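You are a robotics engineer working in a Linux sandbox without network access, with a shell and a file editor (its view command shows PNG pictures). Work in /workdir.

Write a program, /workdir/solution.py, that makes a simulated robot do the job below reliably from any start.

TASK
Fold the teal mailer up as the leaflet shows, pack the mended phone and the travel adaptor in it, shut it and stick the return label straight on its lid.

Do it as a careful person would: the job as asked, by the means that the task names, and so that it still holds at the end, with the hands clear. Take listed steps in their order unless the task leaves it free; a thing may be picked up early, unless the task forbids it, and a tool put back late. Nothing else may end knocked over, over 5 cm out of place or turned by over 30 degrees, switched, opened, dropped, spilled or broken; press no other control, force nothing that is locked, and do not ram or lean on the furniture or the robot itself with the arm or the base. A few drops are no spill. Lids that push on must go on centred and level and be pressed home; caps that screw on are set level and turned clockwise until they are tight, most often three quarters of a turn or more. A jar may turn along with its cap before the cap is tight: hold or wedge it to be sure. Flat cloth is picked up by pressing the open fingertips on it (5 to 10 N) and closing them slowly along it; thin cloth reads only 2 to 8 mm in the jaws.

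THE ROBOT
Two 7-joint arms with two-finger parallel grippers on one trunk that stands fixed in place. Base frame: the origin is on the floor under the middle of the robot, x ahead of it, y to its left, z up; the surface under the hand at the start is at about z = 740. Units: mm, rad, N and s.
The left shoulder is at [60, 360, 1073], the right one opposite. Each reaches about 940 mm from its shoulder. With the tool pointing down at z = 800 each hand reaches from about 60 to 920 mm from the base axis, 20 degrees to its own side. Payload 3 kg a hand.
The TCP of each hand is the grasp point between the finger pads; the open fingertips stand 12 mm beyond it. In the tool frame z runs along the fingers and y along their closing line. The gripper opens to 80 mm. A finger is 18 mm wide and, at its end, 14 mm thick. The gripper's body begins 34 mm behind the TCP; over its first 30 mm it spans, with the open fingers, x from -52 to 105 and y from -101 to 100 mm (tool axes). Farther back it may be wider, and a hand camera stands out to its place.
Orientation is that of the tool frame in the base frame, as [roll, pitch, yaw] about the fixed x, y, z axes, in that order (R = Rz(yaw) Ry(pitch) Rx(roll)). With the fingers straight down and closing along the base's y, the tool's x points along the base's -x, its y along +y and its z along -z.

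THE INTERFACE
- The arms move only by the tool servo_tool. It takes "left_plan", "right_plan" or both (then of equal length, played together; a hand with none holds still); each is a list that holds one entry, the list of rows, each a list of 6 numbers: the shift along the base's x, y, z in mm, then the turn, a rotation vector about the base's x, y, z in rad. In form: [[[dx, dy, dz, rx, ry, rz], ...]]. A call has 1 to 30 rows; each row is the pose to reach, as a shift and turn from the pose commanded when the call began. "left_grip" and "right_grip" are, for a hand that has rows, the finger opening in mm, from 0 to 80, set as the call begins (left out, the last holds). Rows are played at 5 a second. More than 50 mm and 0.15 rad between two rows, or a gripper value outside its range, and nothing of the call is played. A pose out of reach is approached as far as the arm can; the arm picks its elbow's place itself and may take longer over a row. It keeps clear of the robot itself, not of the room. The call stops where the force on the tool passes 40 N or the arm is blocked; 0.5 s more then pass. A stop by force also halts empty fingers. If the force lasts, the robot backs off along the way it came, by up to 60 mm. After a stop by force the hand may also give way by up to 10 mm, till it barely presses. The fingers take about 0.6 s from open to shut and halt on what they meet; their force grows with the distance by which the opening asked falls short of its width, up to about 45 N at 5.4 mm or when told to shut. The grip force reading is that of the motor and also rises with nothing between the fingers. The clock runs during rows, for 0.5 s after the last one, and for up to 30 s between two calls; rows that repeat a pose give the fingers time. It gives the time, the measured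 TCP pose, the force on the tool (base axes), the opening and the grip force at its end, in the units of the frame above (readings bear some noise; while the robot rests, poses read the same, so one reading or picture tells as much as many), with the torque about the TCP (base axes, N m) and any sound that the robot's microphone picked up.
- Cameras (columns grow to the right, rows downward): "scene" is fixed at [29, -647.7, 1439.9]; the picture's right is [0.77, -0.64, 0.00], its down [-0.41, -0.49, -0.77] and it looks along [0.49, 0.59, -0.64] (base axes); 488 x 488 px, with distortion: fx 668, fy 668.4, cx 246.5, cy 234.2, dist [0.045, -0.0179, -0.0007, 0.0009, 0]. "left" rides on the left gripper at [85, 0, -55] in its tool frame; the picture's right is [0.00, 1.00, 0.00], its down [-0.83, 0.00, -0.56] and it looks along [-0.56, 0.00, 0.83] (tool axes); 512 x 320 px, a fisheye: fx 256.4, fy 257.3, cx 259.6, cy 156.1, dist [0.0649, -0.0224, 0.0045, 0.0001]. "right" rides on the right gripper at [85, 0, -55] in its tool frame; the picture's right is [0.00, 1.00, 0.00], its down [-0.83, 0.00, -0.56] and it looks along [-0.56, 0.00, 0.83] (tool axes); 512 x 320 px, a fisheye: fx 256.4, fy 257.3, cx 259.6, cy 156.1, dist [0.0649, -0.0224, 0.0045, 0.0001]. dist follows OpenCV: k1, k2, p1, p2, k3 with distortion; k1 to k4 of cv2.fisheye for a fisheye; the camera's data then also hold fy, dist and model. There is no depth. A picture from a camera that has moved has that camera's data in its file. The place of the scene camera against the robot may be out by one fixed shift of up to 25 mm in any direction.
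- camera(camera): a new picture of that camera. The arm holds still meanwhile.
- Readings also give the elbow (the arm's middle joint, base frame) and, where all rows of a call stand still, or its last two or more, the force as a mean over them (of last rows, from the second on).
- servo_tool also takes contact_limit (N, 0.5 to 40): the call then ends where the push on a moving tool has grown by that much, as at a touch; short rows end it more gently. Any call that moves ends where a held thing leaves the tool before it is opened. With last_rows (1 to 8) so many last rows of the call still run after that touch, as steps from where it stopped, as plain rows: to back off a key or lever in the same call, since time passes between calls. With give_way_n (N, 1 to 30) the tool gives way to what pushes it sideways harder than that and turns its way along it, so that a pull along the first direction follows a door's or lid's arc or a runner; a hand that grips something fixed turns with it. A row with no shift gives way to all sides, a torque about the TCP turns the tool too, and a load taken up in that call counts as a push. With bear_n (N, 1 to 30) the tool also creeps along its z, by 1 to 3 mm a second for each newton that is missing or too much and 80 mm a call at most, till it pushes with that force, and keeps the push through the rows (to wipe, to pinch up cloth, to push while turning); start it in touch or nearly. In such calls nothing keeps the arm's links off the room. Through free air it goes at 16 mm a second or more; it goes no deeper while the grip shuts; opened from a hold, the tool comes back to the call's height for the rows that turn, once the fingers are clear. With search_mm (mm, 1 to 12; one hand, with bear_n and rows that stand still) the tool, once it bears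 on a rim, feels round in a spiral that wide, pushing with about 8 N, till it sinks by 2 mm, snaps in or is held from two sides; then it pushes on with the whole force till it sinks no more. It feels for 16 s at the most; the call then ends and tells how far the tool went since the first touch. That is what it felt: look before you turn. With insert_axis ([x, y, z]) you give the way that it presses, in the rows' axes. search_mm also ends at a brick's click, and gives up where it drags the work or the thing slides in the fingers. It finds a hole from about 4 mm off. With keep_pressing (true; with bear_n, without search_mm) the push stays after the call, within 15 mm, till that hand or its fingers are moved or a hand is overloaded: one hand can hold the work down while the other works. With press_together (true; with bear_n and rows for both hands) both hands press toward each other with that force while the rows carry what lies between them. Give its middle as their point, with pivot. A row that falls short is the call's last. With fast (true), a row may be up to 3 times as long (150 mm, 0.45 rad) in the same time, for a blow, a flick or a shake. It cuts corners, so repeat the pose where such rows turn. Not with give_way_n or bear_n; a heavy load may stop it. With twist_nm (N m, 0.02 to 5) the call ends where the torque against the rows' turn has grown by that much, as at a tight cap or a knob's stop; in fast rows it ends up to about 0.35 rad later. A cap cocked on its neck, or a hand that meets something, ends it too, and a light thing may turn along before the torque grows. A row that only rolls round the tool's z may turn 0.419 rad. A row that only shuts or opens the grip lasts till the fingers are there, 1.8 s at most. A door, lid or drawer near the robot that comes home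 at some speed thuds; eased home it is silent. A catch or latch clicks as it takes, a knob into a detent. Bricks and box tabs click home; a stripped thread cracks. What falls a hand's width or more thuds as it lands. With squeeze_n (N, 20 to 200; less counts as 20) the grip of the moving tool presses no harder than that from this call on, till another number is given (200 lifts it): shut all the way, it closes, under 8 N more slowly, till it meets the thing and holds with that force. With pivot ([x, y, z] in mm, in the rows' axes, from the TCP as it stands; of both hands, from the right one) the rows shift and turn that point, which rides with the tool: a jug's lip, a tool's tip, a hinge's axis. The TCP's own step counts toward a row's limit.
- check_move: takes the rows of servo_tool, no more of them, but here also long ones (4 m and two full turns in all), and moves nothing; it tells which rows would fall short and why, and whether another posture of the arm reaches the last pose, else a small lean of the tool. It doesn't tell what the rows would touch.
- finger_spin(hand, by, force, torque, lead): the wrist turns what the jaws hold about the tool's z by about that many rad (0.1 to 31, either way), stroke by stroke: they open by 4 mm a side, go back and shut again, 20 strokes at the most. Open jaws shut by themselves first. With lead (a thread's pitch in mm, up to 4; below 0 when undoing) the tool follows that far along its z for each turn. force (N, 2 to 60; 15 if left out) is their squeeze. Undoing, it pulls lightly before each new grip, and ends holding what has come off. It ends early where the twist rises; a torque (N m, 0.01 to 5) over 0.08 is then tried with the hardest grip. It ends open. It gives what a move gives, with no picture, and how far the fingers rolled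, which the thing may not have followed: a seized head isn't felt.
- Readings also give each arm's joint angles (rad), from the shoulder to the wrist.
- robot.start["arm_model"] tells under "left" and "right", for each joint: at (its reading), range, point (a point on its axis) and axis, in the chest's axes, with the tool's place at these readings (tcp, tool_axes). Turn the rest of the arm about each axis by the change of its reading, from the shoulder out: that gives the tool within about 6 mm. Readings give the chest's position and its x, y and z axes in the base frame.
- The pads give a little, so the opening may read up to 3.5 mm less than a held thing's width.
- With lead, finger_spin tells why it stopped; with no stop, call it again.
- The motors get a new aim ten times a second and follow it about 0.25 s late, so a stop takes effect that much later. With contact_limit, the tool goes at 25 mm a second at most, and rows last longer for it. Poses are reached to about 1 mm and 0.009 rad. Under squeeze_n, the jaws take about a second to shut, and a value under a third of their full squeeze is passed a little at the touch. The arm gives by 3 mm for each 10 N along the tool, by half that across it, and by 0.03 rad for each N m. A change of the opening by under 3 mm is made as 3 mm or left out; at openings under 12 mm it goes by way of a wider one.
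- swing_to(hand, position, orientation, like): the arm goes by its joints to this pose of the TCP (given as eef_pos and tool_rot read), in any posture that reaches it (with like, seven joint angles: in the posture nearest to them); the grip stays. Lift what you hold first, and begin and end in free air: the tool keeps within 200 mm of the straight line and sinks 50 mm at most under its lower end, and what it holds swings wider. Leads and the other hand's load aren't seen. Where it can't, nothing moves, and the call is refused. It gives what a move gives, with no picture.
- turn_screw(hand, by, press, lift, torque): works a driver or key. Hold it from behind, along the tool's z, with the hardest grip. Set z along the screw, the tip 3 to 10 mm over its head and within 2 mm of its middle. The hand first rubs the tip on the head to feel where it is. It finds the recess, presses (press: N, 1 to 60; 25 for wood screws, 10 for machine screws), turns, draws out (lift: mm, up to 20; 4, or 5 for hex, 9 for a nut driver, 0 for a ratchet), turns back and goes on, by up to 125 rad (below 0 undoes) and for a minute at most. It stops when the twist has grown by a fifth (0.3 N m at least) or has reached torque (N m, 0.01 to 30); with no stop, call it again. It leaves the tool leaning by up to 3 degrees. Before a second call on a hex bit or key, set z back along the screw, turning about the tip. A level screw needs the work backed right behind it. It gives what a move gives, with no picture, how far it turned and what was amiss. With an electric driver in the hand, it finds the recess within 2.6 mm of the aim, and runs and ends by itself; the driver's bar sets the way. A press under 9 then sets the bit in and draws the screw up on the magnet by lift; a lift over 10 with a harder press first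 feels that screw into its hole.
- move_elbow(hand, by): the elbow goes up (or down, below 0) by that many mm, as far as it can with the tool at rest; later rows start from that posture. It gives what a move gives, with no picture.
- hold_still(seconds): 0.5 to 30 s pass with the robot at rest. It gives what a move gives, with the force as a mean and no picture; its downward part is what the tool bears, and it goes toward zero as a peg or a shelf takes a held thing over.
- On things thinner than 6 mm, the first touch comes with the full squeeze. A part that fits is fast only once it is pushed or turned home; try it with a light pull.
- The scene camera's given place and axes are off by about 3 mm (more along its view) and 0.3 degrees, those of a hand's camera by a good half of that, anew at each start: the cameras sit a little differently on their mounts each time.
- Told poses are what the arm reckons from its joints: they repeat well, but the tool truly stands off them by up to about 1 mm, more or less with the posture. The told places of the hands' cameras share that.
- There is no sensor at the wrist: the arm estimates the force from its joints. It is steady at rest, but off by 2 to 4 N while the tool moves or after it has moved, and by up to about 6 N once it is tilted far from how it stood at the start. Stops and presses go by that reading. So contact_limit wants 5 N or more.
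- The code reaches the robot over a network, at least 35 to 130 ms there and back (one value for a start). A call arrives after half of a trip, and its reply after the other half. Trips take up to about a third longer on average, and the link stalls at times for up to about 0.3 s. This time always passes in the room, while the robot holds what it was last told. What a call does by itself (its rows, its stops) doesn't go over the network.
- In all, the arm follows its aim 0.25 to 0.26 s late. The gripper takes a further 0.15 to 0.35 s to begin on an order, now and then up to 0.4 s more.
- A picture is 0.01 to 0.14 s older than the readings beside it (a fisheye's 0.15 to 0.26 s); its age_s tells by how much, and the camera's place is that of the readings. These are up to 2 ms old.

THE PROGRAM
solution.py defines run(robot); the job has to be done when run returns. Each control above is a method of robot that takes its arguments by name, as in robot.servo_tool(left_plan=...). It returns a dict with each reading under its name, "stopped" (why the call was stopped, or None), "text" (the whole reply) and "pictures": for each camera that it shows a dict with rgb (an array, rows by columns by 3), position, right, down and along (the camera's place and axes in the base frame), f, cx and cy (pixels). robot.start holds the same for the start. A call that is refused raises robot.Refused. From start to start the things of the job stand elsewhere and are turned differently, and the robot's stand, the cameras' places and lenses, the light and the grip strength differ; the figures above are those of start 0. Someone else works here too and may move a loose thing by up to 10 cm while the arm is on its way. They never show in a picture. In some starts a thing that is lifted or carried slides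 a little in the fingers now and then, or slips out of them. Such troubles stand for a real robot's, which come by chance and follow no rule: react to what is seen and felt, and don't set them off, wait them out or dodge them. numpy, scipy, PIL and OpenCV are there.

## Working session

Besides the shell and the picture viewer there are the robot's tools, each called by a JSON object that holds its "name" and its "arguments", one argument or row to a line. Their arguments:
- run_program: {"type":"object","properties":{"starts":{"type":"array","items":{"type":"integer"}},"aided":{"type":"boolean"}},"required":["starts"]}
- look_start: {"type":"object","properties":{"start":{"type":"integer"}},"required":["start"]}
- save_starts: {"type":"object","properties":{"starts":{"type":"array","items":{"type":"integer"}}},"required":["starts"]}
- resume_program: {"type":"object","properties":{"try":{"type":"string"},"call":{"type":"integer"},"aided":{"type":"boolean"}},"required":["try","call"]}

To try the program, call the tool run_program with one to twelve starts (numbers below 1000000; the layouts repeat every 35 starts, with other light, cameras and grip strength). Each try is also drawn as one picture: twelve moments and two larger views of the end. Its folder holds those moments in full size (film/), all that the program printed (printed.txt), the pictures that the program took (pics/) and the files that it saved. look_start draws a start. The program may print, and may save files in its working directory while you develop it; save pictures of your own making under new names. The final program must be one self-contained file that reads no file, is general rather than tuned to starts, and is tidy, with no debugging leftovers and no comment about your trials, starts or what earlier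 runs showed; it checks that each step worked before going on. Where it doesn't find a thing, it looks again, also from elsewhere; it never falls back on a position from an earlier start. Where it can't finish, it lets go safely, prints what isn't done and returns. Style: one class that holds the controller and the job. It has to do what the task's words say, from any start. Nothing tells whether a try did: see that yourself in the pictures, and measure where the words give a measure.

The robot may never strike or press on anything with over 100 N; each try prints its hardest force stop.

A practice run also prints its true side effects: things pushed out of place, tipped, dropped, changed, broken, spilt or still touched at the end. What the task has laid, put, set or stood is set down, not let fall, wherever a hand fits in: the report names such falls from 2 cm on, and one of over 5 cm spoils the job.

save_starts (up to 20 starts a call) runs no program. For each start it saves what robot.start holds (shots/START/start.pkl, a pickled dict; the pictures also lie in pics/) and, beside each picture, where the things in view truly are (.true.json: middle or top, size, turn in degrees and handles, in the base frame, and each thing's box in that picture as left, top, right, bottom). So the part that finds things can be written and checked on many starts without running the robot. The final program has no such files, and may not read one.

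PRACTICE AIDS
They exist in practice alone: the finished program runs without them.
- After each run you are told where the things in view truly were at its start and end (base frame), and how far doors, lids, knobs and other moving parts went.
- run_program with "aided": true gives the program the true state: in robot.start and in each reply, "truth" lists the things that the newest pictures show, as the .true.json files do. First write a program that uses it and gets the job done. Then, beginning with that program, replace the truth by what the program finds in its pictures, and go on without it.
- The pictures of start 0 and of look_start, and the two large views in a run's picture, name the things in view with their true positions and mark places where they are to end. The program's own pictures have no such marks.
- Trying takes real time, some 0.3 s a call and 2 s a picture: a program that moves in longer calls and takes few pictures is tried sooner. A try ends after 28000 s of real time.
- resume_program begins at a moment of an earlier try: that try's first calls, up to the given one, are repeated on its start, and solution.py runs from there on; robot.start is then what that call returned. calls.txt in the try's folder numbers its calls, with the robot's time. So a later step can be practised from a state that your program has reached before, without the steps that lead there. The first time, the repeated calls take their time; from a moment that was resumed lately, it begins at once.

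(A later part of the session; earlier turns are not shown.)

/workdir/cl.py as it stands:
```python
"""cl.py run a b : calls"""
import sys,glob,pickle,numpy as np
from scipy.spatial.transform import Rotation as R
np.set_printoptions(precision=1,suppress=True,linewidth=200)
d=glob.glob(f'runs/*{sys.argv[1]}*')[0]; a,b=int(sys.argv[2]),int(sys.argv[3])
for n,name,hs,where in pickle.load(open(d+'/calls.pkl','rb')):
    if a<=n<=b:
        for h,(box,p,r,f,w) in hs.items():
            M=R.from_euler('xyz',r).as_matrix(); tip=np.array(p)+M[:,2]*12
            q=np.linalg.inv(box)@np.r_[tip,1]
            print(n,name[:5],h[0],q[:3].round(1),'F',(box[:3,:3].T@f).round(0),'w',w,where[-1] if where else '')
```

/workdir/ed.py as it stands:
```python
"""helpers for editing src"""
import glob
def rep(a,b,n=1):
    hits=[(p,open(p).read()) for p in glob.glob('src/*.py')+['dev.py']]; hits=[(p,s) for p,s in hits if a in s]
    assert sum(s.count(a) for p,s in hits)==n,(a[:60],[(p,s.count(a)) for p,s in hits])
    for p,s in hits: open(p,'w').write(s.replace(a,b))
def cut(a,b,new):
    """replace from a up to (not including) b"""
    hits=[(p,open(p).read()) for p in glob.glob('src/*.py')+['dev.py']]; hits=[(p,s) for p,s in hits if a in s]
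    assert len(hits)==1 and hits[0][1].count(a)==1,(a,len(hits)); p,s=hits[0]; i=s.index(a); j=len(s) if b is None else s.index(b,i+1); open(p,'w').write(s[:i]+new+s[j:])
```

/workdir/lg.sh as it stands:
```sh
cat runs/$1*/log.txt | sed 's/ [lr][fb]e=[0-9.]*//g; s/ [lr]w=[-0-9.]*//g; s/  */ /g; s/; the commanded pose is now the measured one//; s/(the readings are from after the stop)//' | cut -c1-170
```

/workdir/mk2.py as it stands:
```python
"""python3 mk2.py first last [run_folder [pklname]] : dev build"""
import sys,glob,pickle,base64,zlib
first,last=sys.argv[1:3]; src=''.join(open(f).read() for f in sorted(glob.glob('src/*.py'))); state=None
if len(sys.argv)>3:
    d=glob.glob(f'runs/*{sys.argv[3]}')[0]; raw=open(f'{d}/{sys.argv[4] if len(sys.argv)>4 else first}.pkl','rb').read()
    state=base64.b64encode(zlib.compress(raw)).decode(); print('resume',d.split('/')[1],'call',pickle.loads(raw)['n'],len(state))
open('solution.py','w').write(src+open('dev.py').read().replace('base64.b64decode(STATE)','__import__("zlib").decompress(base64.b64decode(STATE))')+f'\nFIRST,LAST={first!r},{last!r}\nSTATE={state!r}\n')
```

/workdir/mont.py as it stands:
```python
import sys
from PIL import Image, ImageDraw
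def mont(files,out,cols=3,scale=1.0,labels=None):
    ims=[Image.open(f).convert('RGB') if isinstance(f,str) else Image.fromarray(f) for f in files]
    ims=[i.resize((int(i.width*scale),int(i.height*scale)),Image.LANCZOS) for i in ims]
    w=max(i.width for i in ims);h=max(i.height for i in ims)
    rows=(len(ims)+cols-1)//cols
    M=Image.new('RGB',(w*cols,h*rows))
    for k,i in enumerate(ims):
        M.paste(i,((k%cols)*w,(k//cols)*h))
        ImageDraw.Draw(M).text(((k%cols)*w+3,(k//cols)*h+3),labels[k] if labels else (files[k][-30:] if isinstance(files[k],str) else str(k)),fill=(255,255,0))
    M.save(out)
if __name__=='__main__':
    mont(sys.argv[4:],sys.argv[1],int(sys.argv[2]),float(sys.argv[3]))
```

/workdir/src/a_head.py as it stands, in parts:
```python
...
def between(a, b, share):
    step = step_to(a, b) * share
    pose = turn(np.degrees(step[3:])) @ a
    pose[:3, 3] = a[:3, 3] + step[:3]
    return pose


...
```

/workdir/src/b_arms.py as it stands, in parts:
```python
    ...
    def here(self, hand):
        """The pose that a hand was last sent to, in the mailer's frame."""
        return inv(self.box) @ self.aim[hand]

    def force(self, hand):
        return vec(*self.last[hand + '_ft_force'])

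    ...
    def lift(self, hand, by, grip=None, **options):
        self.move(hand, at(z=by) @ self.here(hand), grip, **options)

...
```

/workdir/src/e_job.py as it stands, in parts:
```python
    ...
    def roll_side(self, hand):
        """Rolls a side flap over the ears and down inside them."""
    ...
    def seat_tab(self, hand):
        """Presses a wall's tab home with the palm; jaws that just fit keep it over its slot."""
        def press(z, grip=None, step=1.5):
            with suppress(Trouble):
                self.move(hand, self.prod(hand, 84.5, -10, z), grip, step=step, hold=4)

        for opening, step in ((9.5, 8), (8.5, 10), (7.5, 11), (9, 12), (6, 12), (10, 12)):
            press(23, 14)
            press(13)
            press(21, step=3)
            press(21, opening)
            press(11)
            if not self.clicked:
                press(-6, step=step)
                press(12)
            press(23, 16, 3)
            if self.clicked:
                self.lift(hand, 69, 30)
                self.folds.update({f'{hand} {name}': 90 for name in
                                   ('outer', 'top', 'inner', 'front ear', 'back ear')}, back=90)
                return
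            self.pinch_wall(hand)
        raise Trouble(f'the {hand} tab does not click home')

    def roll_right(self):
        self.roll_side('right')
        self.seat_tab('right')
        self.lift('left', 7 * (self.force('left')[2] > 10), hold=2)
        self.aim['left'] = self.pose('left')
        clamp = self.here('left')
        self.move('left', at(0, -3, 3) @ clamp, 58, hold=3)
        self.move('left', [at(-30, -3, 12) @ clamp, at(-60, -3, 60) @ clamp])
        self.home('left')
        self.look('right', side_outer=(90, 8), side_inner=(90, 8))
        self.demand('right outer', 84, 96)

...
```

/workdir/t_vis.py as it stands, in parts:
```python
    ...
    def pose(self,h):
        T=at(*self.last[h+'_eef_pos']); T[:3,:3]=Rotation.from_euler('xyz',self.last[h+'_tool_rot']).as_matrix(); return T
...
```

```bash
cd /workdir && sh lg.sh 121 | cut -c1-110 | tail -n +8
```

```text
[220] r [ 84.1 -10.6 22.3] w9 [2. 0. 1.] 90.1 67.9 112.1 tab=82.0 F90.9 B91.4 (0.7 -0.1 -0.2)
[223] r [ 83.5 -10. 22.4] w14 [-1. -2. 0.] 89.8 67.0 108.5 tab=77.1 F91.0 B91.4 (0.7 -0.1 -0.2)
[226] r [82.7 -9.5 21.7] w14 [ 5. -4. 18.] 89.7 70.8 104.5 tab=76.7 F91.0 B91.4 (0.7 -0.1 -0.2)
[229] r [83.2 -9.8 21.9] w14 [-1. 0. 4.] 89.6 70.2 105.1 tab=76.8 F91.0 B91.3 (0.7 -0.1 -0.2)
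[230] # ['stopped in row 4 (right hand): the held thing left the tool']
[233] r [84. -9.8 22.3] w9 [-1. 2. 2.] 90.0 68.1 111.8 tab=81.9 F91.0 B91.3 (0.7 -0.1 -0.2)
[236] r [83.8 -9.6 22. ] w10 [ 8. -4. 24.] 89.9 69.9 109.3 tab=81.0 F91.0 B91.3 (0.7 -0.1 -0.2)
[237] # ['stopped in row 3 (right hand): the force on the tool passed its limit at 51 N ']
[239] r [83.6 -8.5 21.9] w10 [ 3. -1. 5.] 89.9 69.9 109.7 tab=81.5 F90.9 B91.3 (1.7 -1.0 -0.2)
[242] r [83.5 -8.5 21.8] w10 [ 5. -1. 25.] 89.9 70.3 109.1 tab=81.2 F90.9 B91.3 (1.7 -1.0 -0.2)
[245] r [ 84.8 -10.5 22.2] w16 [-1. -1. -0.] 89.9 69.3 109.6 tab=80.7 F91.0 B91.4 (1.7 -1.0 -0.2)
[248] r [ 84.3 -10.3 22.4] w16 [-2. 0. -1.] 89.7 68.3 107.7 tab=77.6 F91.0 B91.3 (1.7 -1.0 -0.2)
[251] r [ 84.3 -10.2 22.5] w9 [-2. 0. -1.] 90.0 68.8 111.3 tab=82.1 F91.0 B91.3 (0.7 -1.1 -0.2)
[254] r [ 84.1 -10.2 22.6] w14 [-2. -0. -0.] 89.8 66.8 109.3 tab=77.8 F90.9 B91.4 (0.7 -1.1 -0.2)
[257] r [83.3 -9.9 21.7] w14 [ 3. -4. 20.] 89.7 70.5 105.4 tab=77.4 F90.9 B91.4 (0.7 -1.1 -0.2)
[260] r [ 83.7 -10.1 21.9] w14 [-2. 1. 3.] 89.7 69.8 106.1 tab=77.4 F90.9 B91.3 (0.7 -1.1 -0.2)
[263] r [ 84. -10. 22.4] w9 [-0. -1. 4.] 90.0 68.6 111.4 tab=82.0 F90.9 B91.3 (0.7 -1.1 -0.2)
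[266] r [83.9 -9.9 22.3] w9 [ 8. -7. 26.] 90.0 68.5 111.5 tab=82.0 F90.8 B91.3 (0.7 -1.1 -0.2)
[267] # ['stopped in row 2 (right hand): the force on the tool passed its limit at 61 N ']
[269] r [83.4 -8.8 22. ] w9 [ 0. -2. 4.] 90.0 69.2 110.8 tab=81.9 F90.7 B91.3 (1.7 -2.0 -0.2)
[272] r [83.4 -8.8 22. ] w9 [ 4. -4. 25.] 90.0 69.1 110.9 tab=81.9 F90.7 B91.3 (1.7 -2.0 -0.2)
[275] r [ 84.5 -10.2 22.2] w16 [-1. -1. 0.] 89.7 69.8 105.9 tab=77.2 F90.7 B91.3 (0.8 -2.0 0.8)
[278] r [ 84.5 -10.1 22.2] w16 [-1. -1. -0.] 89.7 69.8 105.9 tab=77.2 F90.7 B91.3 (0.8 -2.0 0.8)
[281] r [ 84.6 -10. 22.2] w9 [-0. 0. 2.] 90.0 69.0 111.0 tab=82.0 F90.8 B91.2 (0.7 -2.1 -0.2)
[284] r [ 84.3 -10.1 22.4] w14 [-2. -0. 2.] 89.8 67.6 108.3 tab=77.5 F90.8 B91.2 (-0.2 -2.1 0.8)
[287] r [83.1 -9.9 21.9] w14 [ 1. -3. 19.] 90.3 70.3 105.5 tab=77.3 F90.7 B90.7 (-0.3 -2.1 -0.2)
[290] r [84.3 -9.9 22.2] w14 [-3. 0. 4.] 89.7 69.9 105.9 tab=77.3 F90.8 B90.6 (-0.3 -2.1 -0.2)
[293] r [84.7 -9.9 22.3] w9 [-0. -3. 5.] 90.0 69.1 110.9 tab=81.9 F91.0 B90.2 (0.7 -2.1 -0.2)
[294] # ['heard: click']
[296] r [84.3 -9.5 20.8] w10 [ 4. -5. 23.] 90.2 80.4 100.0 tab=82.0 F90.7 B89.4 (0.7 -2.1 -0.2)
[299] r [84.7 -9.9 21.9] w16 [ 1. -0. 0.] 89.6 90.0 89.3 tab=80.7 F90.8 B89.4 (0.7 -2.1 -0.2)
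[302] r [84.8 -9.6 91.2] w31 [ 0. -1. -2.] 89.6 90.0 89.3 tab=80.7 F90.8 B89.4? (0.7 -2.1 -0.2)
[305] l [-75.4 -27.1 52.2] w46 [-1. -0. 5.] 89.6 90.0 89.3 tab=80.7 F90.8 B89.4? (0.7 -2.1 -0.2)
[308] l [-75.8 -30. 54.3] w58 [1. 0. 0.] 89.6 90.0 89.3 tab=80.7 F90.2 B89.4? (0.7 -2.1 -0.2)
[311] l [-135.6 -30.1 111.8] w58 [-1. 2. 0.] 89.6 90.0 89.3 tab=80.7 F90.2 B89.4? (0.7 -2.1 -0.2)
[314] l [-135.2 -30.5 206.9] w58 [-2. 1. 2.] 89.6 90.0 89.3 tab=80.7 F90.2 B89.4 (0.7 -2.1 -0.2)
[318] l [-206.4 4.9 227.9] w58 [-1. -3. -1.] 89.6 90.0 89.3 tab=80.7 F90.2 B89.4 (0.7 -2.1 -0.2)
[321] r [ 84.5 -9.9 197.6] w31 [-0. 0. -0.] 89.6 90.0 89.3 tab=80.7 F90.2 B89.4 (0.7 -2.1 -0.2)
[325] r [116.8 15.1 227.5] w80 [ 0. 0. -0.] 89.6 90.0 89.3 tab=80.7 F90.2? B89.4 (0.7 -2.1 -0.2)
[326] measure True 0.96 (0.7 -2.1 -0.2) -> (0.0 0.0 -0.5) right outer=90/90 right inner=90/89
```

```bash
cd /workdir && python3 - <<'E'
from ed import *
rep("((9.5, 8), (8.5, 10), (7.5, 11), (9, 12), (6, 12), (10, 12))","((9.5, 8), (9.2, 10), (8.5, 11), (9.8, 12), (7.5, 12), (6, 12))")
cut("    def roll_right(self):","        clamp = self.here('left')",'''    def ease_clamp(self):
        """Lets the front and back walls lean out a little, so that the side wall fits between."""
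        height = self.pose('left')[2, 3] + 2.3
        self.lift('left', max(self.force('left')[2], 0) / 3, hold=2)
        for _ in range(2):
            self.lift('left', height - self.pose('left')[2, 3], hold=2)
        self.aim['left'] = self.pose('left')

    def roll_right(self):
        self.roll_side('right')
        self.ease_clamp()
        self.seat_tab('right')
''')
E
sh lg.sh 119_start8 | tail -4 | cut -c1-140; python3 cl.py 119_start8 305 320 | cut -c1-80; sh lg.sh 119_start18 | tail -6 | cut -c1-140;  python3 cl.py 119_start18 231 233 | cut -c1-80; python3 mont.py v/m.png 3 0.9 $(ls runs/119_start8/pics/*.png | tail -4 | head -1) $(ls runs/119_start18/pics/*.png | tail -4 | head -1) $(ls runs/119_start18/pics/*.png | tail -2 | head -1)
```

```text
[298] measure True 0.94 (1.1 -8.6 1.6) -> (-1.1 -1.5 0.2) right outer=90/90 right top=90/81 right inner=90/98
[298] == raise_left 549 1230
[314] measure True 0.72 (-1.3 0.0 0.0) -> (0.2 -0.3 0.3) right top=90/81 right inner=90/99
[314] == roll_left 583 1330
305 servo l [-207.9  -69.9   69.6] F [-2. -0. -0.] w 0.0 reach:372
306 servo l [-207.6  -69.9   32. ] F [-2.  0.  0.] w 0.0 raise_side:1150
306 servo r [ 54.4 -36.1 100.5] F [-0. -3. -1.] w 2.8 raise_side:1150
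307 servo l [-206.1  -15.1   41.9] F [-1. -3. -2.] w 0.0 raise_side:1151
308 servo l [-202.9  -30.    47.4] F [-1. -2. -3.] w 0.0 raise_side:1152
308 servo r [ 54.  -50.7  41.3] F [-0. -1.  7.] w 3.2 raise_side:1152
309 servo l [-103.9  -29.9   98.2] F [-2.  1.  0.] w 0.0 raise_side:1153
310 servo l [-174.6  -85.   149.7] F [-1.  0. -1.] w 0.0 raise_side:1155
311 servo l [-174.9  -85.4  201.2] F [-2. -0. -0.] w 0.0 rise:285
312 swing l [-116.3   14.8  228.6] F [-1.  2. -1.] w 0.0 reach:363
313 servo l [-116.6   15.7  227.4] F [-1.  1. -1.] w 80.0 reach:372
315 swing l [-224.6  -10.5  200.2] F [ 0. -1. -0.] w 80.0 reach:363
316 servo l [-225.2   -9.    45.2] F [ 1. -0.  1.] w 0.0 reach:372
317 servo l [-112.6  -10.2   95. ] F [ 0. -1.  1.] w 0.0 roll_side:1199
318 servo l [-112.5   -9.4   95.2] F [ 0. -2.  1.] w 40.0 roll_side:1201
319 servo l [-76.4 -10.   27.6] F [0. 1. 0.] w 40.0 roll_side:1203
320 servo l [-82.5  -9.3  26.9] F [1. 1. 0.] w 24.0 roll_side:1204
[203] measure True 0.92 (-3.3 -0.5 -0.3) -> (-3.5 -1.2 0.0) right wing=1/-4
[203] == clamp_left 377 833
[215] measure True 0.94 (-3.5 -1.2 0.0) -> (0.9 2.8 0.1)
[228] measure True 0.93 (-3.2 1.7 2.1) -> (-3.1 -1.2 -0.2) back=90/90 left front ear=83/76 left back ear=82/76
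[228] == roll_right 419 936
[233] # ['stopped in row 13 (right hand): the force on the tool passed its limit at 53 N ']
231 servo r [112.   -9.5  94.9] F [1. 1. 0.] w 0.0 roll_side:1199
232 servo r [112.4  -9.7  95.1] F [2. 2. 0.] w 39.8 roll_side:1201
233 servo r [78.5 -7.9 63.6] F [-2.  1.  1.] w 40.0 roll_side:1203
```

```bash
cd /workdir && wc -l src/*.py dev.py mk2.py && cat src/a_head.py src/b_arms.py
```

```text
  177 src/a_head.py
  201 src/b_arms.py
  253 src/c_eyes.py
  341 src/d_scene.py
  563 src/e_job.py
   76 dev.py
    7 mk2.py
 1618 total
"""Folds the teal mailer, packs the phone and the adaptor, shuts it and sticks the label on.

Lengths are in mm and angles in degrees. Poses are 4 x 4 matrices. The mailer's own frame has
its origin on the table under the middle of its base, x to its right and y toward its lid.
"""
from contextlib import suppress
from heapq import heappop, heappush
from itertools import product
from types import SimpleNamespace

import cv2
import numpy as np
from numpy.linalg import inv, norm
from scipy.ndimage import map_coordinates
from scipy.spatial.transform import Rotation

SIDE = {'left': -1, 'right': 1}
OTHER = {'left': 'right', 'right': 'left'}


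def vec(*values):
    return np.array(values, float)


def sind(angle):
    return np.sin(np.radians(angle))


def cosd(angle):
    return np.cos(np.radians(angle))


def wrap(angle):
    return (angle + 180) % 360 - 180


def at(x=0, y=0, z=0):
    pose = np.eye(4)
    pose[:3, 3] = x, y, z
    return pose


def turn(rotation_vector):
    pose = np.eye(4)
    pose[:3, :3] = cv2.Rodrigues(np.radians(vec(*rotation_vector)))[0]
    return pose


def rx(angle):
    return turn((angle, 0, 0))


def ry(angle):
    return turn((0, angle, 0))


def rz(angle):
    return turn((0, 0, angle))


def flat(x, y, yaw):
    return at(x, y) @ rz(yaw)


def yaw_of(pose):
    return np.degrees(np.arctan2(pose[..., 1, 0], pose[..., 0, 0]))


def apply(pose, points):
    """Carries 2D or 3D points by a pose, or by a stack of poses."""
    n = np.shape(points)[-1]
    moved = points @ np.swapaxes(pose[..., :n, :n], -1, -2)
    return moved + (pose[:n, 3] if pose.ndim == 2 else pose[:, None, :n, 3])


def step_to(a, b):
    """The shift and the turn (a rotation vector in rad) that lead from pose a to pose b."""
    spin = Rotation.from_matrix(b[:3, :3] @ a[:3, :3].T).as_rotvec()
    return np.r_[b[:3, 3] - a[:3, 3], spin]


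def between(a, b, share):
    step = step_to(a, b) * share
    pose = turn(np.degrees(step[3:])) @ a
    pose[:3, 3] = a[:3, 3] + step[:3]
    return pose


def tool(camera, tilt=0):
    """Fingers down with the camera toward this azimuth; tilt raises the view to that side."""
    return rz(camera - 180) @ ry(tilt) @ np.diag([-1.0, 1, -1, 1])


def put(point, attitude, spot=(0, 0, 12)):
    """The tool pose that brings a spot of the hand (the fingertips) to a point."""
    return at(*point[:3]) @ attitude @ at(*-vec(*spot))


def mirror(pose, side):
    """A tool pose at the mailer's right, or its mirror image at the left."""
    return np.diag([side, 1, 1, 1.0]) @ pose @ np.diag([1, side, 1, 1.0])


def loop(corners, step=6):
    """Points along a polygon, counterclockwise."""
    corners = np.array(corners, float)
    if cv2.contourArea(corners.astype(np.float32), True) < 0:
        corners = corners[::-1]
    return np.vstack([np.linspace(a, b, int(norm(b - a) / step) + 2)[:-1]
                      for a, b in zip(corners, np.roll(corners, -1, 0))])


def rect(x0, x1, y0, y1):
    return [(x0, y0), (x1, y0), (x1, y1), (x0, y1)]


def rounded(hx, hy, r):
    return [((hx - r) * np.sign(cosd(q + 45)) + r * cosd(q + a),
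             (hy - r) * np.sign(sind(q + 45)) + r * sind(q + a))
            for q in range(0, 360, 90) for a in (0, 45, 90)]


def raised(points, z):
    return np.c_[points, np.full(len(points), z)]


def gap(points, pose, half):
    """How far points lie outside a rectangle on the table (below 0 inside it)."""
    q = np.abs(apply(inv(pose), points)) - half
    return norm(np.maximum(q, 0), axis=-1) + np.minimum(q.max(-1), 0)


def blank_panels():
    """Each panel of the blank: its parent, a point and the axis of its crease, its outline."""
    def both(half):
        return half + [(-x, y) for x, y in half[::-1]]

    ear = [(84.9, 54.7), (129, 54.7), (132.4, 58), (132.4, 97), (106.5, 111.3), (84.9, 113)]
    wing = [(76.9, 117), (85, 118), (100, 126), (115, 141), (130, 160), (130, 189), (76.9, 206)]
    inner = [(158.1, -48.5), (219.5, -45.5), (219.5, 45.5), (158.1, 48.5)]
    panels = {
        'base': (None, (0, 0), (0, 0), rect(-88.3, 88.3, -51.5, 51.5)),
        'front': ('base', (0, -51.5), (-1, 0),
                  both([(85, -51.5), (85, -114), (11, -114), (8, -106), (2, -103)])),
        'back': ('base', (0, 51.5), (1, 0), rect(-85, 85, 51.5, 114.5)),
        'lid': ('back', (0, 114.5), (1, 0), rect(-77, 77, 114.5, 214.1)),
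        'flap': ('lid', (0, 214.1), (1, 0),
                 both([(71.5, 214.1), (71.5, 245), (68, 257), (59, 266.5), (46, 270)]))}
    for hand, side in SIDE.items():
        for name, parent, crease, outline in (
                ('front ear', 'front', 84.9, np.multiply(ear, (1, -1))),
                ('back ear', 'back', 84.9, ear),
                ('wing', 'lid', 76.9, wing),
                ('outer', 'base', 88.3, rect(88.3, 151.3, -53, 53)),
                ('top', hand + ' outer', 151.3, rect(151.3, 158.1, -48.5, 48.5)),
                ('inner', hand + ' top', 158.1, inner)):
            panels[f'{hand} {name}'] = (parent, (side * crease, 0), (0, -side),
                                        np.multiply(outline, (side, 1)))
    return {name: (parent, vec(*point, 0), vec(*axis, 0), loop(outline))
            for name, (parent, point, axis, outline) in panels.items()}


PANELS = blank_panels()
BLANK = np.vstack([panel[3] for panel in PANELS.values()])
# The outline of a hand and its camera, seen along the fingers.
HAND = [(-28, -102), (28, -102), (28, -20), (107, -20), (107, 20), (28, 20), (28, 102), (-28, 102)]
# The loose things: half sizes, corner radius, height of the top, and the colour they show by.
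THINGS = {'phone': (vec(28.5, 60), 8, 16, 'orange'),
          'adaptor': (vec(21, 23), 4, 22, 'bright'),
          'label': (vec(44, 32), 1, 75.3, 'bright')}


class Trouble(Exception):
    """A step did not work."""


class MailerJob:
    """Controls the robot and does the job."""

    TABLE = 740
    CELL = 3

    def __init__(self, robot):
        self.robot = robot
        self.last = robot.start
        self.arm_model = robot.start.get('arm_model')
        self.chest = at(*robot.start['chest position'])
        self.chest[:3, :3] = np.transpose(robot.start['chest axes'])
        self.aim = {hand: self.pose(hand) for hand in SIDE}
        self.mount = {hand: np.eye(4) for hand in SIDE}
        self.grid = np.stack(np.meshgrid(np.arange(200.0, 1050, self.CELL),
                                         np.arange(-600.0, 780, self.CELL), indexing='ij'), -1)
        self.box = at(z=self.TABLE)
        self.folds = {}
        self.things = {}
        self.travel_height = 950
        self.clicked = False

    # ---------------------------------------------------------------- moving

    def pose(self, hand):
        pose = at(*self.last[hand + '_eef_pos'])
        pose[:3, :3] = Rotation.from_euler('xyz', self.last[hand + '_tool_rot']).as_matrix()
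        return pose

    def here(self, hand):
        """The pose that a hand was last sent to, in the mailer's frame."""
        return inv(self.box) @ self.aim[hand]

    def force(self, hand):
        return vec(*self.last[hand + '_ft_force'])

    def width(self, hand):
        return self.last[hand + '_width']

    def rows_along(self, paths, step, turn_step):
        """Cuts the hands' paths into rows that keep in step and slow down at the end."""
        count = max(len(path) for path in paths.values())
        paths = {hand: [self.aim[hand]] + path + path[-1:] * (count - len(path))
                 for hand, path in paths.items()}
        legs = np.array([[step_to(a, b) for a, b in zip(path, path[1:])]
                         for path in paths.values()])
        lengths = norm(legs[..., :3], axis=2).max(0)
        angles = np.degrees(norm(legs[..., 3:], axis=2).max(0))
        cost = np.maximum(np.maximum(lengths / step, angles / turn_step), 1e-6)
        marks = np.r_[0, np.cumsum(cost)]
        tail = vec(0, 0.12, 0.42, 1.02) if lengths[-1] / cost[-1] > 12 else vec(0)
        tail = marks[-1] - tail[tail < marks[-1]][::-1]
        rows = []
        for mark in np.r_[np.linspace(0, tail[0], int(tail[0] - 1e-6) + 2)[1:-1], tail]:
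            leg = min(np.searchsorted(marks, mark, 'right') - 1, count - 1)
            rows.append({hand: between(path[leg], path[leg + 1], (mark - marks[leg]) / cost[leg])
                         for hand, path in paths.items()})
        return rows

    def go(self, paths, grips=None, step=45, turn_step=8, hold=0, frame=None, load=False,
           **options):
        """Moves hands through poses (in the mailer's frame unless another is given).

        With load, the call's stop for a thing that has left the jaws raises Trouble.
        """
        frame = self.box if frame is None else frame
        paths = {hand: list(frame @ np.reshape(path, (-1, 4, 4))) for hand, path in paths.items()}
        rows = self.rows_along(paths, step, turn_step)
        rows += rows[-1:] * hold
        restarts = 0
        while rows:
            count = 20 if len(rows) > 30 else len(rows)
            plans = {hand: np.array([step_to(self.aim[hand], row[hand]) for row in rows[:count]])
                     for hand in paths}
            far = np.max([norm(plan[:, 3:], axis=1) for plan in plans.values()], 0) > 2.9
            count = max(far.argmax(), 1) if far.any() else count
            self.last = self.robot.servo_tool(
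                **{hand + '_plan': [plan[:count].tolist()] for hand, plan in plans.items()},
                **{hand + '_grip': grip for hand, grip in (grips or {}).items()}, **options)
            stopped, short = self.last['stopped'], 'out of reach' in self.last['text']
            self.clicked |= 'click' in self.last['text']
            for hand in paths:
                astray = stopped or short or 'bear_n' in options
                self.aim[hand] = self.pose(hand) if astray else rows[count - 1][hand]
            misses = [max(norm(step_to(self.aim[hand], row[hand]) * vec(1, 1, 1, 90, 90, 90))
                          for hand in paths) for row in rows[:count]]
            if stopped and 'held thing' in stopped and not load and restarts < 4:
                restarts, count = restarts + 1, np.argmin(misses)
            elif stopped and 'contact_limit' in options:
                return
            elif stopped or (short and misses[-1] > 4):
                raise Trouble(stopped or 'a pose is out of reach')
            rows = rows[count:]

    def move(self, hand, path, grip=None, **options):
        self.go({hand: path}, None if grip is None else {hand: grip}, **options)

    def jaws(self, hand, grip, hold=3):
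        self.move(hand, self.here(hand), grip, hold=hold)

    def lift(self, hand, by, grip=None, **options):
        self.move(hand, at(z=by) @ self.here(hand), grip, **options)

    def withdraw(self, hand, by):
        self.move(hand, self.here(hand) @ at(z=-by))

    def rise(self, hand, height):
        if self.aim[hand][2, 3] < height - 1:
            self.lift(hand, height - self.aim[hand][2, 3])

    # ---------------------------------------------------------------- postures

    def links(self, hand, joints):
        """For many sets of joint angles: the tool's place and axes, the joints' points and axes."""
        model, points, axes = self.arm_model[hand], [], []
        chain = np.tile(self.chest, (len(joints), 1, 1))
        for angle, rest, point, axis in zip(joints.T, model['at'], np.array(model['point']),
                                            np.array(model['axis'])):
            points.append(chain[:, :3, :3] @ point + chain[:, :3, 3])
            axes.append(chain[:, :3, :3] @ axis)
            link = np.tile(np.eye(4), (len(joints), 1, 1))
            link[:, :3, :3] = Rotation.from_rotvec(np.outer(angle - rest, axis)).as_matrix()
            link[:, :3, 3] = point - link[:, :3, :3] @ point
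            chain = chain @ link
        return (chain[:, :3, :3] @ model['tcp'] + chain[:, :3, 3],
                chain[:, :3, :3] @ np.transpose(model['tool_axes']),
                np.stack(points, 1), np.stack(axes, 1))

    def track(self, hand, joints, pose, rounds):
        """Draws many sets of joint angles toward a tool pose; gives them and their misses."""
        for _ in range(rounds):
            place, attitude, points, axes = self.links(hand, joints)
            miss = np.c_[(pose[:3, 3] - place) / 400,
                         Rotation.from_matrix(pose[:3, :3] @ attitude.swapaxes(1, 2)).as_rotvec()]
            effect = np.concatenate([np.cross(axes, place[:, None] - points) / 400, axes], 2)
            damped = effect.swapaxes(1, 2) @ effect + 1e-3 * np.eye(6)
            change = (effect @ np.linalg.solve(damped, miss[..., None]))[..., 0]
            joints = joints + change / np.maximum(1, np.abs(change).max(1, keepdims=True) / 0.4)
        return joints, norm(miss, axis=1)

    def arm_balls(self, hand, joints):
        """Middles of balls along an arm from its elbow to its hand."""
        place, attitude, points, axes = self.links(hand, joints)
        elbow, wrist, along = points[:, 3], points[:, 4], attitude[:, :, 2]
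        return np.stack([elbow, (elbow + wrist) / 2, (elbow + 3 * wrist) / 4, wrist,
                         wrist - 70 * axes[:, 5], wrist - 45 * axes[:, 5] + (elbow - wrist) / 3,
                         place - 235 * along, place - 150 * along], 1)

    def posture_for(self, hand, path):
        """The joint angles from which an arm follows a path best, and their score.

        They keep off the joints' ends, the other arm and the table, with the elbow outside.
        """
        low, high = np.transpose(self.arm_model[hand]['range'])
        now = vec(*self.last[hand + '_joint angles'])
        scatter = np.random.default_rng(0).normal(0, 1, (150, 7)) * (1, 0.6, 1, 0.2, 0.9, 0.5, 1.6)
        joints = np.vstack([now, vec(0.3, 0.2, 0.1, 2.2, 0, 0.7, -0.7) + scatter])
        joints = self.track(hand, joints, path[0], 30)[0]
        first = joints = (joints - (low + high) / 2 + np.pi) % (2 * np.pi) - np.pi + (low + high) / 2
        other = self.arm_balls(OTHER[hand], np.array([self.last[OTHER[hand] + '_joint angles']]))[0]
        margin, outside, free = (np.full(len(joints), enough) for enough in (0.4, 330.0, 60.0))
        for a, b in zip(path[:1] + path, path):
            step = step_to(a, b)
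            count = int(max(norm(step[:3]) / 40, np.degrees(norm(step[3:])) / 8)) + 1
            for k in range(count):
                joints, miss = self.track(hand, joints, between(a, b, (k + 1) / count), 3)
                balls = self.arm_balls(hand, joints)
                room = np.minimum(joints - low - 0.35 * np.eye(7)[3], high - joints).min(1)
                margin = np.minimum(margin, room - 20 * np.maximum(miss - 0.005, 0))
                sideways = -SIDE[hand] * balls[:, 0, 1]
                outside = np.min([outside, sideways, 880 - sideways, balls[:, 0, 2] - 850], 0)
                free = np.min([free, norm(balls[:, :, None] - other, axis=3).min((1, 2)) - 110,
                               balls[:, :6, 2].min(1) - self.TABLE - 65], 0)
        score = margin + outside / 600 + free / 100 - 0.03 * norm(first - now, axis=1)
        return first[score.argmax()], score.max()

    def reach(self, hand, path, grip=None, height=None, frame=None):
        """Takes a hand from above to the first pose of a path, in a posture that suits all of it."""
        height = height or self.travel_height
        path = list((self.box if frame is None else frame) @ np.array(path))
        top = at(z=max(height - path[0][2, 3], 0)) @ path[0]
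        self.rise(hand, height)
        for out in (0, 100, 200, 50, 150):
            stage = at(0, -SIDE[hand] * out, out / 4) @ top
            posture, _ = self.posture_for(hand, [stage, top] + path)
            try:
                self.last = self.robot.swing_to(
                    hand=hand, position=stage[:3, 3].tolist(), like=posture.tolist(),
                    orientation=Rotation.from_matrix(stage[:3, :3]).as_euler('xyz').tolist())
            except self.robot.Refused:
                continue
            self.aim[hand] = self.pose(hand)
            if self.last['stopped']:
                raise Trouble(self.last['stopped'])
            break
        self.move(hand, [top, path[0]], grip, frame=np.eye(4))

    def home(self, hand):
        """Puts a hand out of the way on its own side."""
        y = self.box[1, 3] / 2 - SIDE[hand] * 300
        self.reach(hand, [at(540, y, 980) @ tool(180)], frame=np.eye(4))
```

```bash
cd /workdir && cat src/c_eyes.py
```

```text
    # ---------------------------------------------------------------- pictures

    def hand_balls(self, hand, own):
        """Balls (middle and radius) that wrap a hand, and its arm unless it is the viewer's."""
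        half = self.last[hand + '_width'] / 2
        balls = [(0, side * (half + y), z, r) for side in (-1, 1)
                 for y, z, r in ((7, 4, 14), (10, -12, 17), (13, -28, 20))]
        balls += [(0, y, z, 35) for y in range(-75, 76, 25) for z in (-60, -95)]
        if not own:
            balls += [(85, 0, -55, 28), (50, 0, -70, 20), (-37, 0, -55, 26),
                      (0, 0, -150, 75), (0, 0, -210, 75)]
        balls = np.array(balls, float)
        balls[:, :3] = apply(self.pose(hand), balls[:, :3])
        arm = self.arm_balls(hand, np.array([self.last[hand + '_joint angles']]))[0]
        return balls if own else np.vstack([balls, raised(arm, 80)])

    def view_of(self, hand, picture):
        """A picture as colour maps, balanced on the grey of the table, with its camera."""
        rgb = np.asarray(picture['rgb'], np.float32)
        grey = (np.ptp(rgb, axis=2) < 0.28 * rgb.max(2)) & (rgb.max(2) > 80)
        white = np.median(rgb[grey], 0) if grey.sum() > 500 else rgb.mean()
        red, green, blue = np.moveaxis(rgb / white, 2, 0)
        bright = (red + green + blue) / 3
        slope = np.hypot(*np.gradient(np.log(cv2.GaussianBlur(bright, (0, 0), 1.2) + 0.05)))
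        camera = at(*picture['position'])
        camera[:3, :3] = np.array([picture[axis] for axis in ('right', 'down', 'along')]).T
        return SimpleNamespace(
            hand=hand, camera=camera, dist=picture['dist'],
            focal=vec(picture['f'], picture['fy']),
            middle=vec(picture['cx'], picture['cy']) - 0.5,
            balls=np.vstack([self.hand_balls(h, h == hand) for h in SIDE]),
            maps={'teal': green - red - 2 * np.maximum(blue - green - 0.03, 0),
                  'orange': red - green, 'dark': 1 - blue, 'bright': bright,
                  'busy': cv2.dilate(slope, np.ones((5, 5), np.uint8))})

    def picture(self, hand):
        return self.view_of(hand, self.robot.camera(camera=hand)['pictures'][hand])

    def project(self, view, points):
        p = apply(inv(view.camera @ self.mount[view.hand]), points)
        r = norm(p[:, :2], axis=1) + 1e-9
        angle = np.arctan2(r, p[:, 2])
        angle = np.minimum(angle, 1.5)
        bent = angle * np.polyval([*view.dist[::-1], 1], angle ** 2)
        return view.middle + view.focal * p[:, :2] * (bent / r)[:, None]

    def in_sight(self, view, points):
        """Which points lie in the picture and are not hidden by the robot."""
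        pixels = self.project(view, points)
        seen = ((pixels > 4) & (pixels < vec(*view.maps['teal'].shape[::-1]) - 5)).all(1)
        rays = points[seen] - view.camera[:3, 3]
        length = norm(rays, axis=1, keepdims=True)
        middles = view.balls[:, :3] - view.camera[:3, 3]
        ahead = rays / length @ middles.T
        nearest = np.clip(ahead, 0, length)
        miss = (middles ** 2).sum(1) - 2 * nearest * ahead + nearest ** 2
        seen[seen] = (miss > view.balls[:, 3] ** 2).all(1)
        return seen

    def sample(self, views, colour, points):
        """A colour at points in space, blended over the views; nan where none shows them."""
        total, weight = np.zeros((2, len(points)))
        for view in views:
            share = self.in_sight(view, points) / norm(points - view.camera[:3, 3], axis=1) ** 8
            pixels = self.project(view, points)
            total += share * map_coordinates(view.maps[colour], pixels.T[::-1], order=1)
            weight += share
        return total / np.where(weight > 0, weight, np.nan)

    def chart(self, views, colour, height):
        """The colour over the chart of the table, at a height above it."""
        points = raised(self.grid.reshape(-1, 2), self.TABLE + height)
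        return self.sample(views, colour, points).reshape(self.grid.shape[:2])

    def match(self, chart, weights, radius, yaws):
        """The pose at which a pattern (weights by points in its frame) fits a chart best."""
        span = np.arange(-(radius // self.CELL), radius // self.CELL + 1) * self.CELL
        patch = np.stack(np.meshgrid(span, span, indexing='ij'), -1)
        chart = np.nan_to_num(chart).astype(np.float32)
        best = (-np.inf, None)
        for yaw in yaws:
            kernel = weights(apply(rz(-yaw), patch)).astype(np.float32)
            score = cv2.filter2D(chart, -1, kernel, borderType=cv2.BORDER_CONSTANT)
            cell = np.unravel_index(score.argmax(), score.shape)
            if score[cell] > best[0]:
                best = score[cell], at(z=self.TABLE) @ flat(*self.grid[cell], yaw)
        return best

    def cover(self, view, faces):
        """Where the faces that are turned to the camera lie in the picture, in half pixels."""
        mask = np.zeros(np.multiply(view.maps['teal'].shape, 2), np.uint8)
        loops = [self.project(view, face).astype(np.float32) for face in faces]
        facing = [cv2.contourArea(points, True) < 0 for points in loops]
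        for points, shown in zip(loops, facing):
            if shown:
                cv2.fillPoly(mask, [np.round(points * 16).astype(np.int32)], 1, shift=3)
        return mask, loops, facing

    def edges(self, view, faces, colour, reach):
        """Seeks the outline of the faces in a picture, up to reach pixels from where it should be.

        Gives the points' numbers, the outward normals, the offsets found and the share found.
        """
        mask, loops, facing = self.cover(view, faces)
        mask = cv2.morphologyEx(mask, cv2.MORPH_CLOSE, np.ones((5, 5), np.uint8))
        tangents = np.vstack([np.roll(p, -1, 0) - np.roll(p, 1, 0) for p in loops])
        normals = tangents[:, ::-1] * (-1, 1) / (norm(tangents, axis=1, keepdims=True) + 1e-9)
        pixels = np.vstack(loops)

        def profile(image, offsets, scale=1):
            spots = pixels[:, None] + normals[:, None] * offsets[:, None]
            return map_coordinates(image, (spots * scale).T[::-1], order=1, mode='nearest').T

        covered = profile(mask, vec(-2, 1.5, 3.5), 2)
        index = np.flatnonzero(np.repeat(facing, [len(p) for p in loops])
                               & (covered == (1, 0, 0)).all(1)
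                               & self.in_sight(view, np.vstack(faces)))
        pixels, normals = pixels[index], normals[index]
        offsets = np.arange(-reach - 2, reach + 2.1, 0.5)
        values = profile(view.maps[colour], offsets)
        fall = np.maximum(values[:, :-4] - values[:, 4:], 0)
        offsets, rows = offsets[2:-2], np.arange(len(index))
        likely = fall * np.exp(-(offsets / reach) ** 2 / 2)
        if colour == 'teal':
            likely *= np.clip(1.5 - values[:, 4:] / (fall + 1e-3), 0, 1)
        peak = likely[:, 2:-2].argmax(1) + 2
        near = peak[:, None] + np.arange(-2, 3)
        weight = fall[rows[:, None], near] ** 2 + 1e-9
        found = (weight * offsets[near]).sum(1) / weight.sum(1)
        good = likely[rows, peak] > 0.06
        return index[good], normals[good], found[good], len(index)

    def fit(self, views, model, spread, colour, reaches=(16, 12, 8, 5, 4, 3, 3)):
        """Fits model(x), a list of faces, to its outline in the views; x is 0 +- spread.

        Gives x, the share of the outline that lies where it should, and the doubt left in x.
        """
        x, prior = np.zeros(len(spread)), np.diag(1 / np.square(spread))
        for reach in reaches:
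            faces = model(x)
            found = [self.edges(view, faces, colour, reach) for view in views]

            def outward(state):
                points = np.vstack(model(state))
                return np.concatenate([(self.project(view, points[index]) * normals).sum(1)
                                       for view, (index, normals, _, _) in zip(views, found)])

            now = outward(x)
            slopes = np.array([(outward(x + d) - now) / 0.05 for d in np.eye(len(x)) * 0.05]).T
            offsets, change = np.concatenate([f[2] for f in found]), np.zeros(len(x))
            for _ in range(6):
                miss = offsets - slopes @ change
                weighted = slopes.T / (1 + (miss / (reach / 4)) ** 2) ** 2 / reach
                known = weighted @ slopes + prior
                change = np.linalg.solve(known, weighted @ offsets - prior @ x)
            x = x + change
        model(x)
        share = (np.abs(miss) < 1.5).sum() / max(sum(f[3] for f in found), 20)
        return x, share, np.sqrt(np.diag(inv(known)))

    # ---------------------------------------------------------------- finding things

    @staticmethod
    def mailer_faces(pose, folds):
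        """Both faces of each panel, with the creases folded by these angles."""
        poses, faces = {None: pose @ at(z=1.5)}, []
        for name, (parent, point, axis, outline) in PANELS.items():
            poses[name] = poses[parent] @ at(*point) @ turn(axis * folds.get(name, 0)) @ at(*-point)
            faces += [apply(poses[name], raised(outline, 1.5)),
                      apply(poses[name], raised(outline[::-1], -1.5))]
        return faces

    def find_blank(self, views):
        """The pose of the flat blank, wherever it lies, or None."""
        mask = np.zeros((601, 601), np.uint8)
        for face in self.mailer_faces(at(300, 300), {}):
            cv2.fillPoly(mask, [face[:, 1::-1].round().astype(np.int32)], 1)
        pattern = 2.0 * mask - cv2.dilate(mask, np.ones((41, 41), np.uint8))
        chart = np.clip(self.chart(views, 'teal', 3) / 0.1 - 1.3, -1, 1)
        _, pose = self.match(chart, lambda p: map_coordinates(pattern, (p + 300).T, order=0).T,
                             300, range(0, 360, 5))
        x, share, _ = self.fit(views, lambda x: self.mailer_faces(pose @ flat(*x), {})[::2],
                               (20, 20, 5), 'teal')
        return pose @ flat(*x) if share > 0.5 else None

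    def calibrate(self, views):
        """Finds how each camera sits on its mount, from views of the flat blank from all round."""
        def model(x):
            for hand, part in zip(SIDE, x[3:].reshape(2, 6)):
                self.mount[hand] = at(*part[:3]) @ turn(part[3:])
            return self.mailer_faces(self.box @ flat(*x[:3]), {})[::2]

        spread = (5, 5, 2) + (2, 2, 2, 0.2, 0.2, 0.2) * 2
        self.box = self.box @ flat(*self.fit(views, model, spread, 'teal', (6, 4, 3, 3))[0][:3])

    def find_thing(self, name, views, base=0, within=None):
        """The pose of the phone, the adaptor or the label, or None if the views don't show it.

        It lies base above the table, and within a mask of the chart if one is given.
        """
        half, radius, height, colour = THINGS[name]
        chart = self.chart(views, colour, base + height)

        def band(p, low, high, middle=np.eye(4), size=half):
            inside = (gap(p, middle, size) > low) & (gap(p, middle, size) <= high)
            return inside / inside.sum()

        if name == 'phone':
            chart, yaws, least = np.clip(chart / 0.3, 0, 1), range(0, 180, 6), 0.25

            def weights(p):
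                return band(p, -4, 1) - band(p, -99, -9) - band(p, 14, 24)
        elif name == 'label':
            chart, yaws, least = np.clip(chart - 0.8, -0.4, 0.3), range(-180, 1, 5), 0.25

            def weights(p):
                feeder = band(p, -99, -3, at(0, 51), vec(60, 59)) * (gap(p, np.eye(4), half) > 4)
                return band(p, -99, -2) - feeder / feeder.sum()
        else:
            plain = (chart > 0.55) & (self.chart(views, 'teal', base + height) < 0.08)
            level = cv2.blur(np.where(plain, chart, 0), (41, 41))
            level /= cv2.blur(plain * 1.0, (41, 41)) + 1e-6
            chart = np.where(plain, np.clip(chart / (level + 1e-6) - 1, -0.1, 0.3), 0)
            yaws, least = range(0, 180, 10), 0.07

            def weights(p):
                return band(p, -99, -2) - band(p, 3, 14)
        if within is not None:
            chart = np.where(within, chart, 0)
        score, pose = self.match(chart, weights, 130 if name == 'label' else 90, yaws)
        return self.fit_thing(name, views, pose @ at(z=base)) if score > least else None

    def fit_thing(self, name, views, pose):
        half, radius, height, colour = THINGS[name]
        outline = loop(rounded(*half, radius), 3)
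        levels = (height, 2) if name == 'phone' else (height,)
        x, share, _ = self.fit(
            views, lambda x: [apply(pose @ flat(*x), raised(outline, z)) for z in levels],
            (5, 5, 8), 'dark' if name == 'phone' else colour, (6, 5, 4, 3, 3))
        return pose @ flat(*x) if share > 0.45 else None

    def measure(self, views, doubts=None):
        """Corrects the mailer's pose and folds by the views; tells whether they agree with it."""
        names = list(PANELS)[1:]
        guess = vec(*(self.folds.get(name, 0) for name in names))
        spread = [5, 5, 2] + [(doubts or {}).get(name, 3) for name in names]
        x, share, _ = self.fit(
            views, lambda x: self.mailer_faces(self.box @ flat(*x[:3]),
                                               dict(zip(names, guess + x[3:]))), spread, 'teal')
        if share > 0.5:
            self.box, self.folds = self.box @ flat(*x[:3]), dict(zip(names, guess + x[3:]))
        return share > 0.5
```

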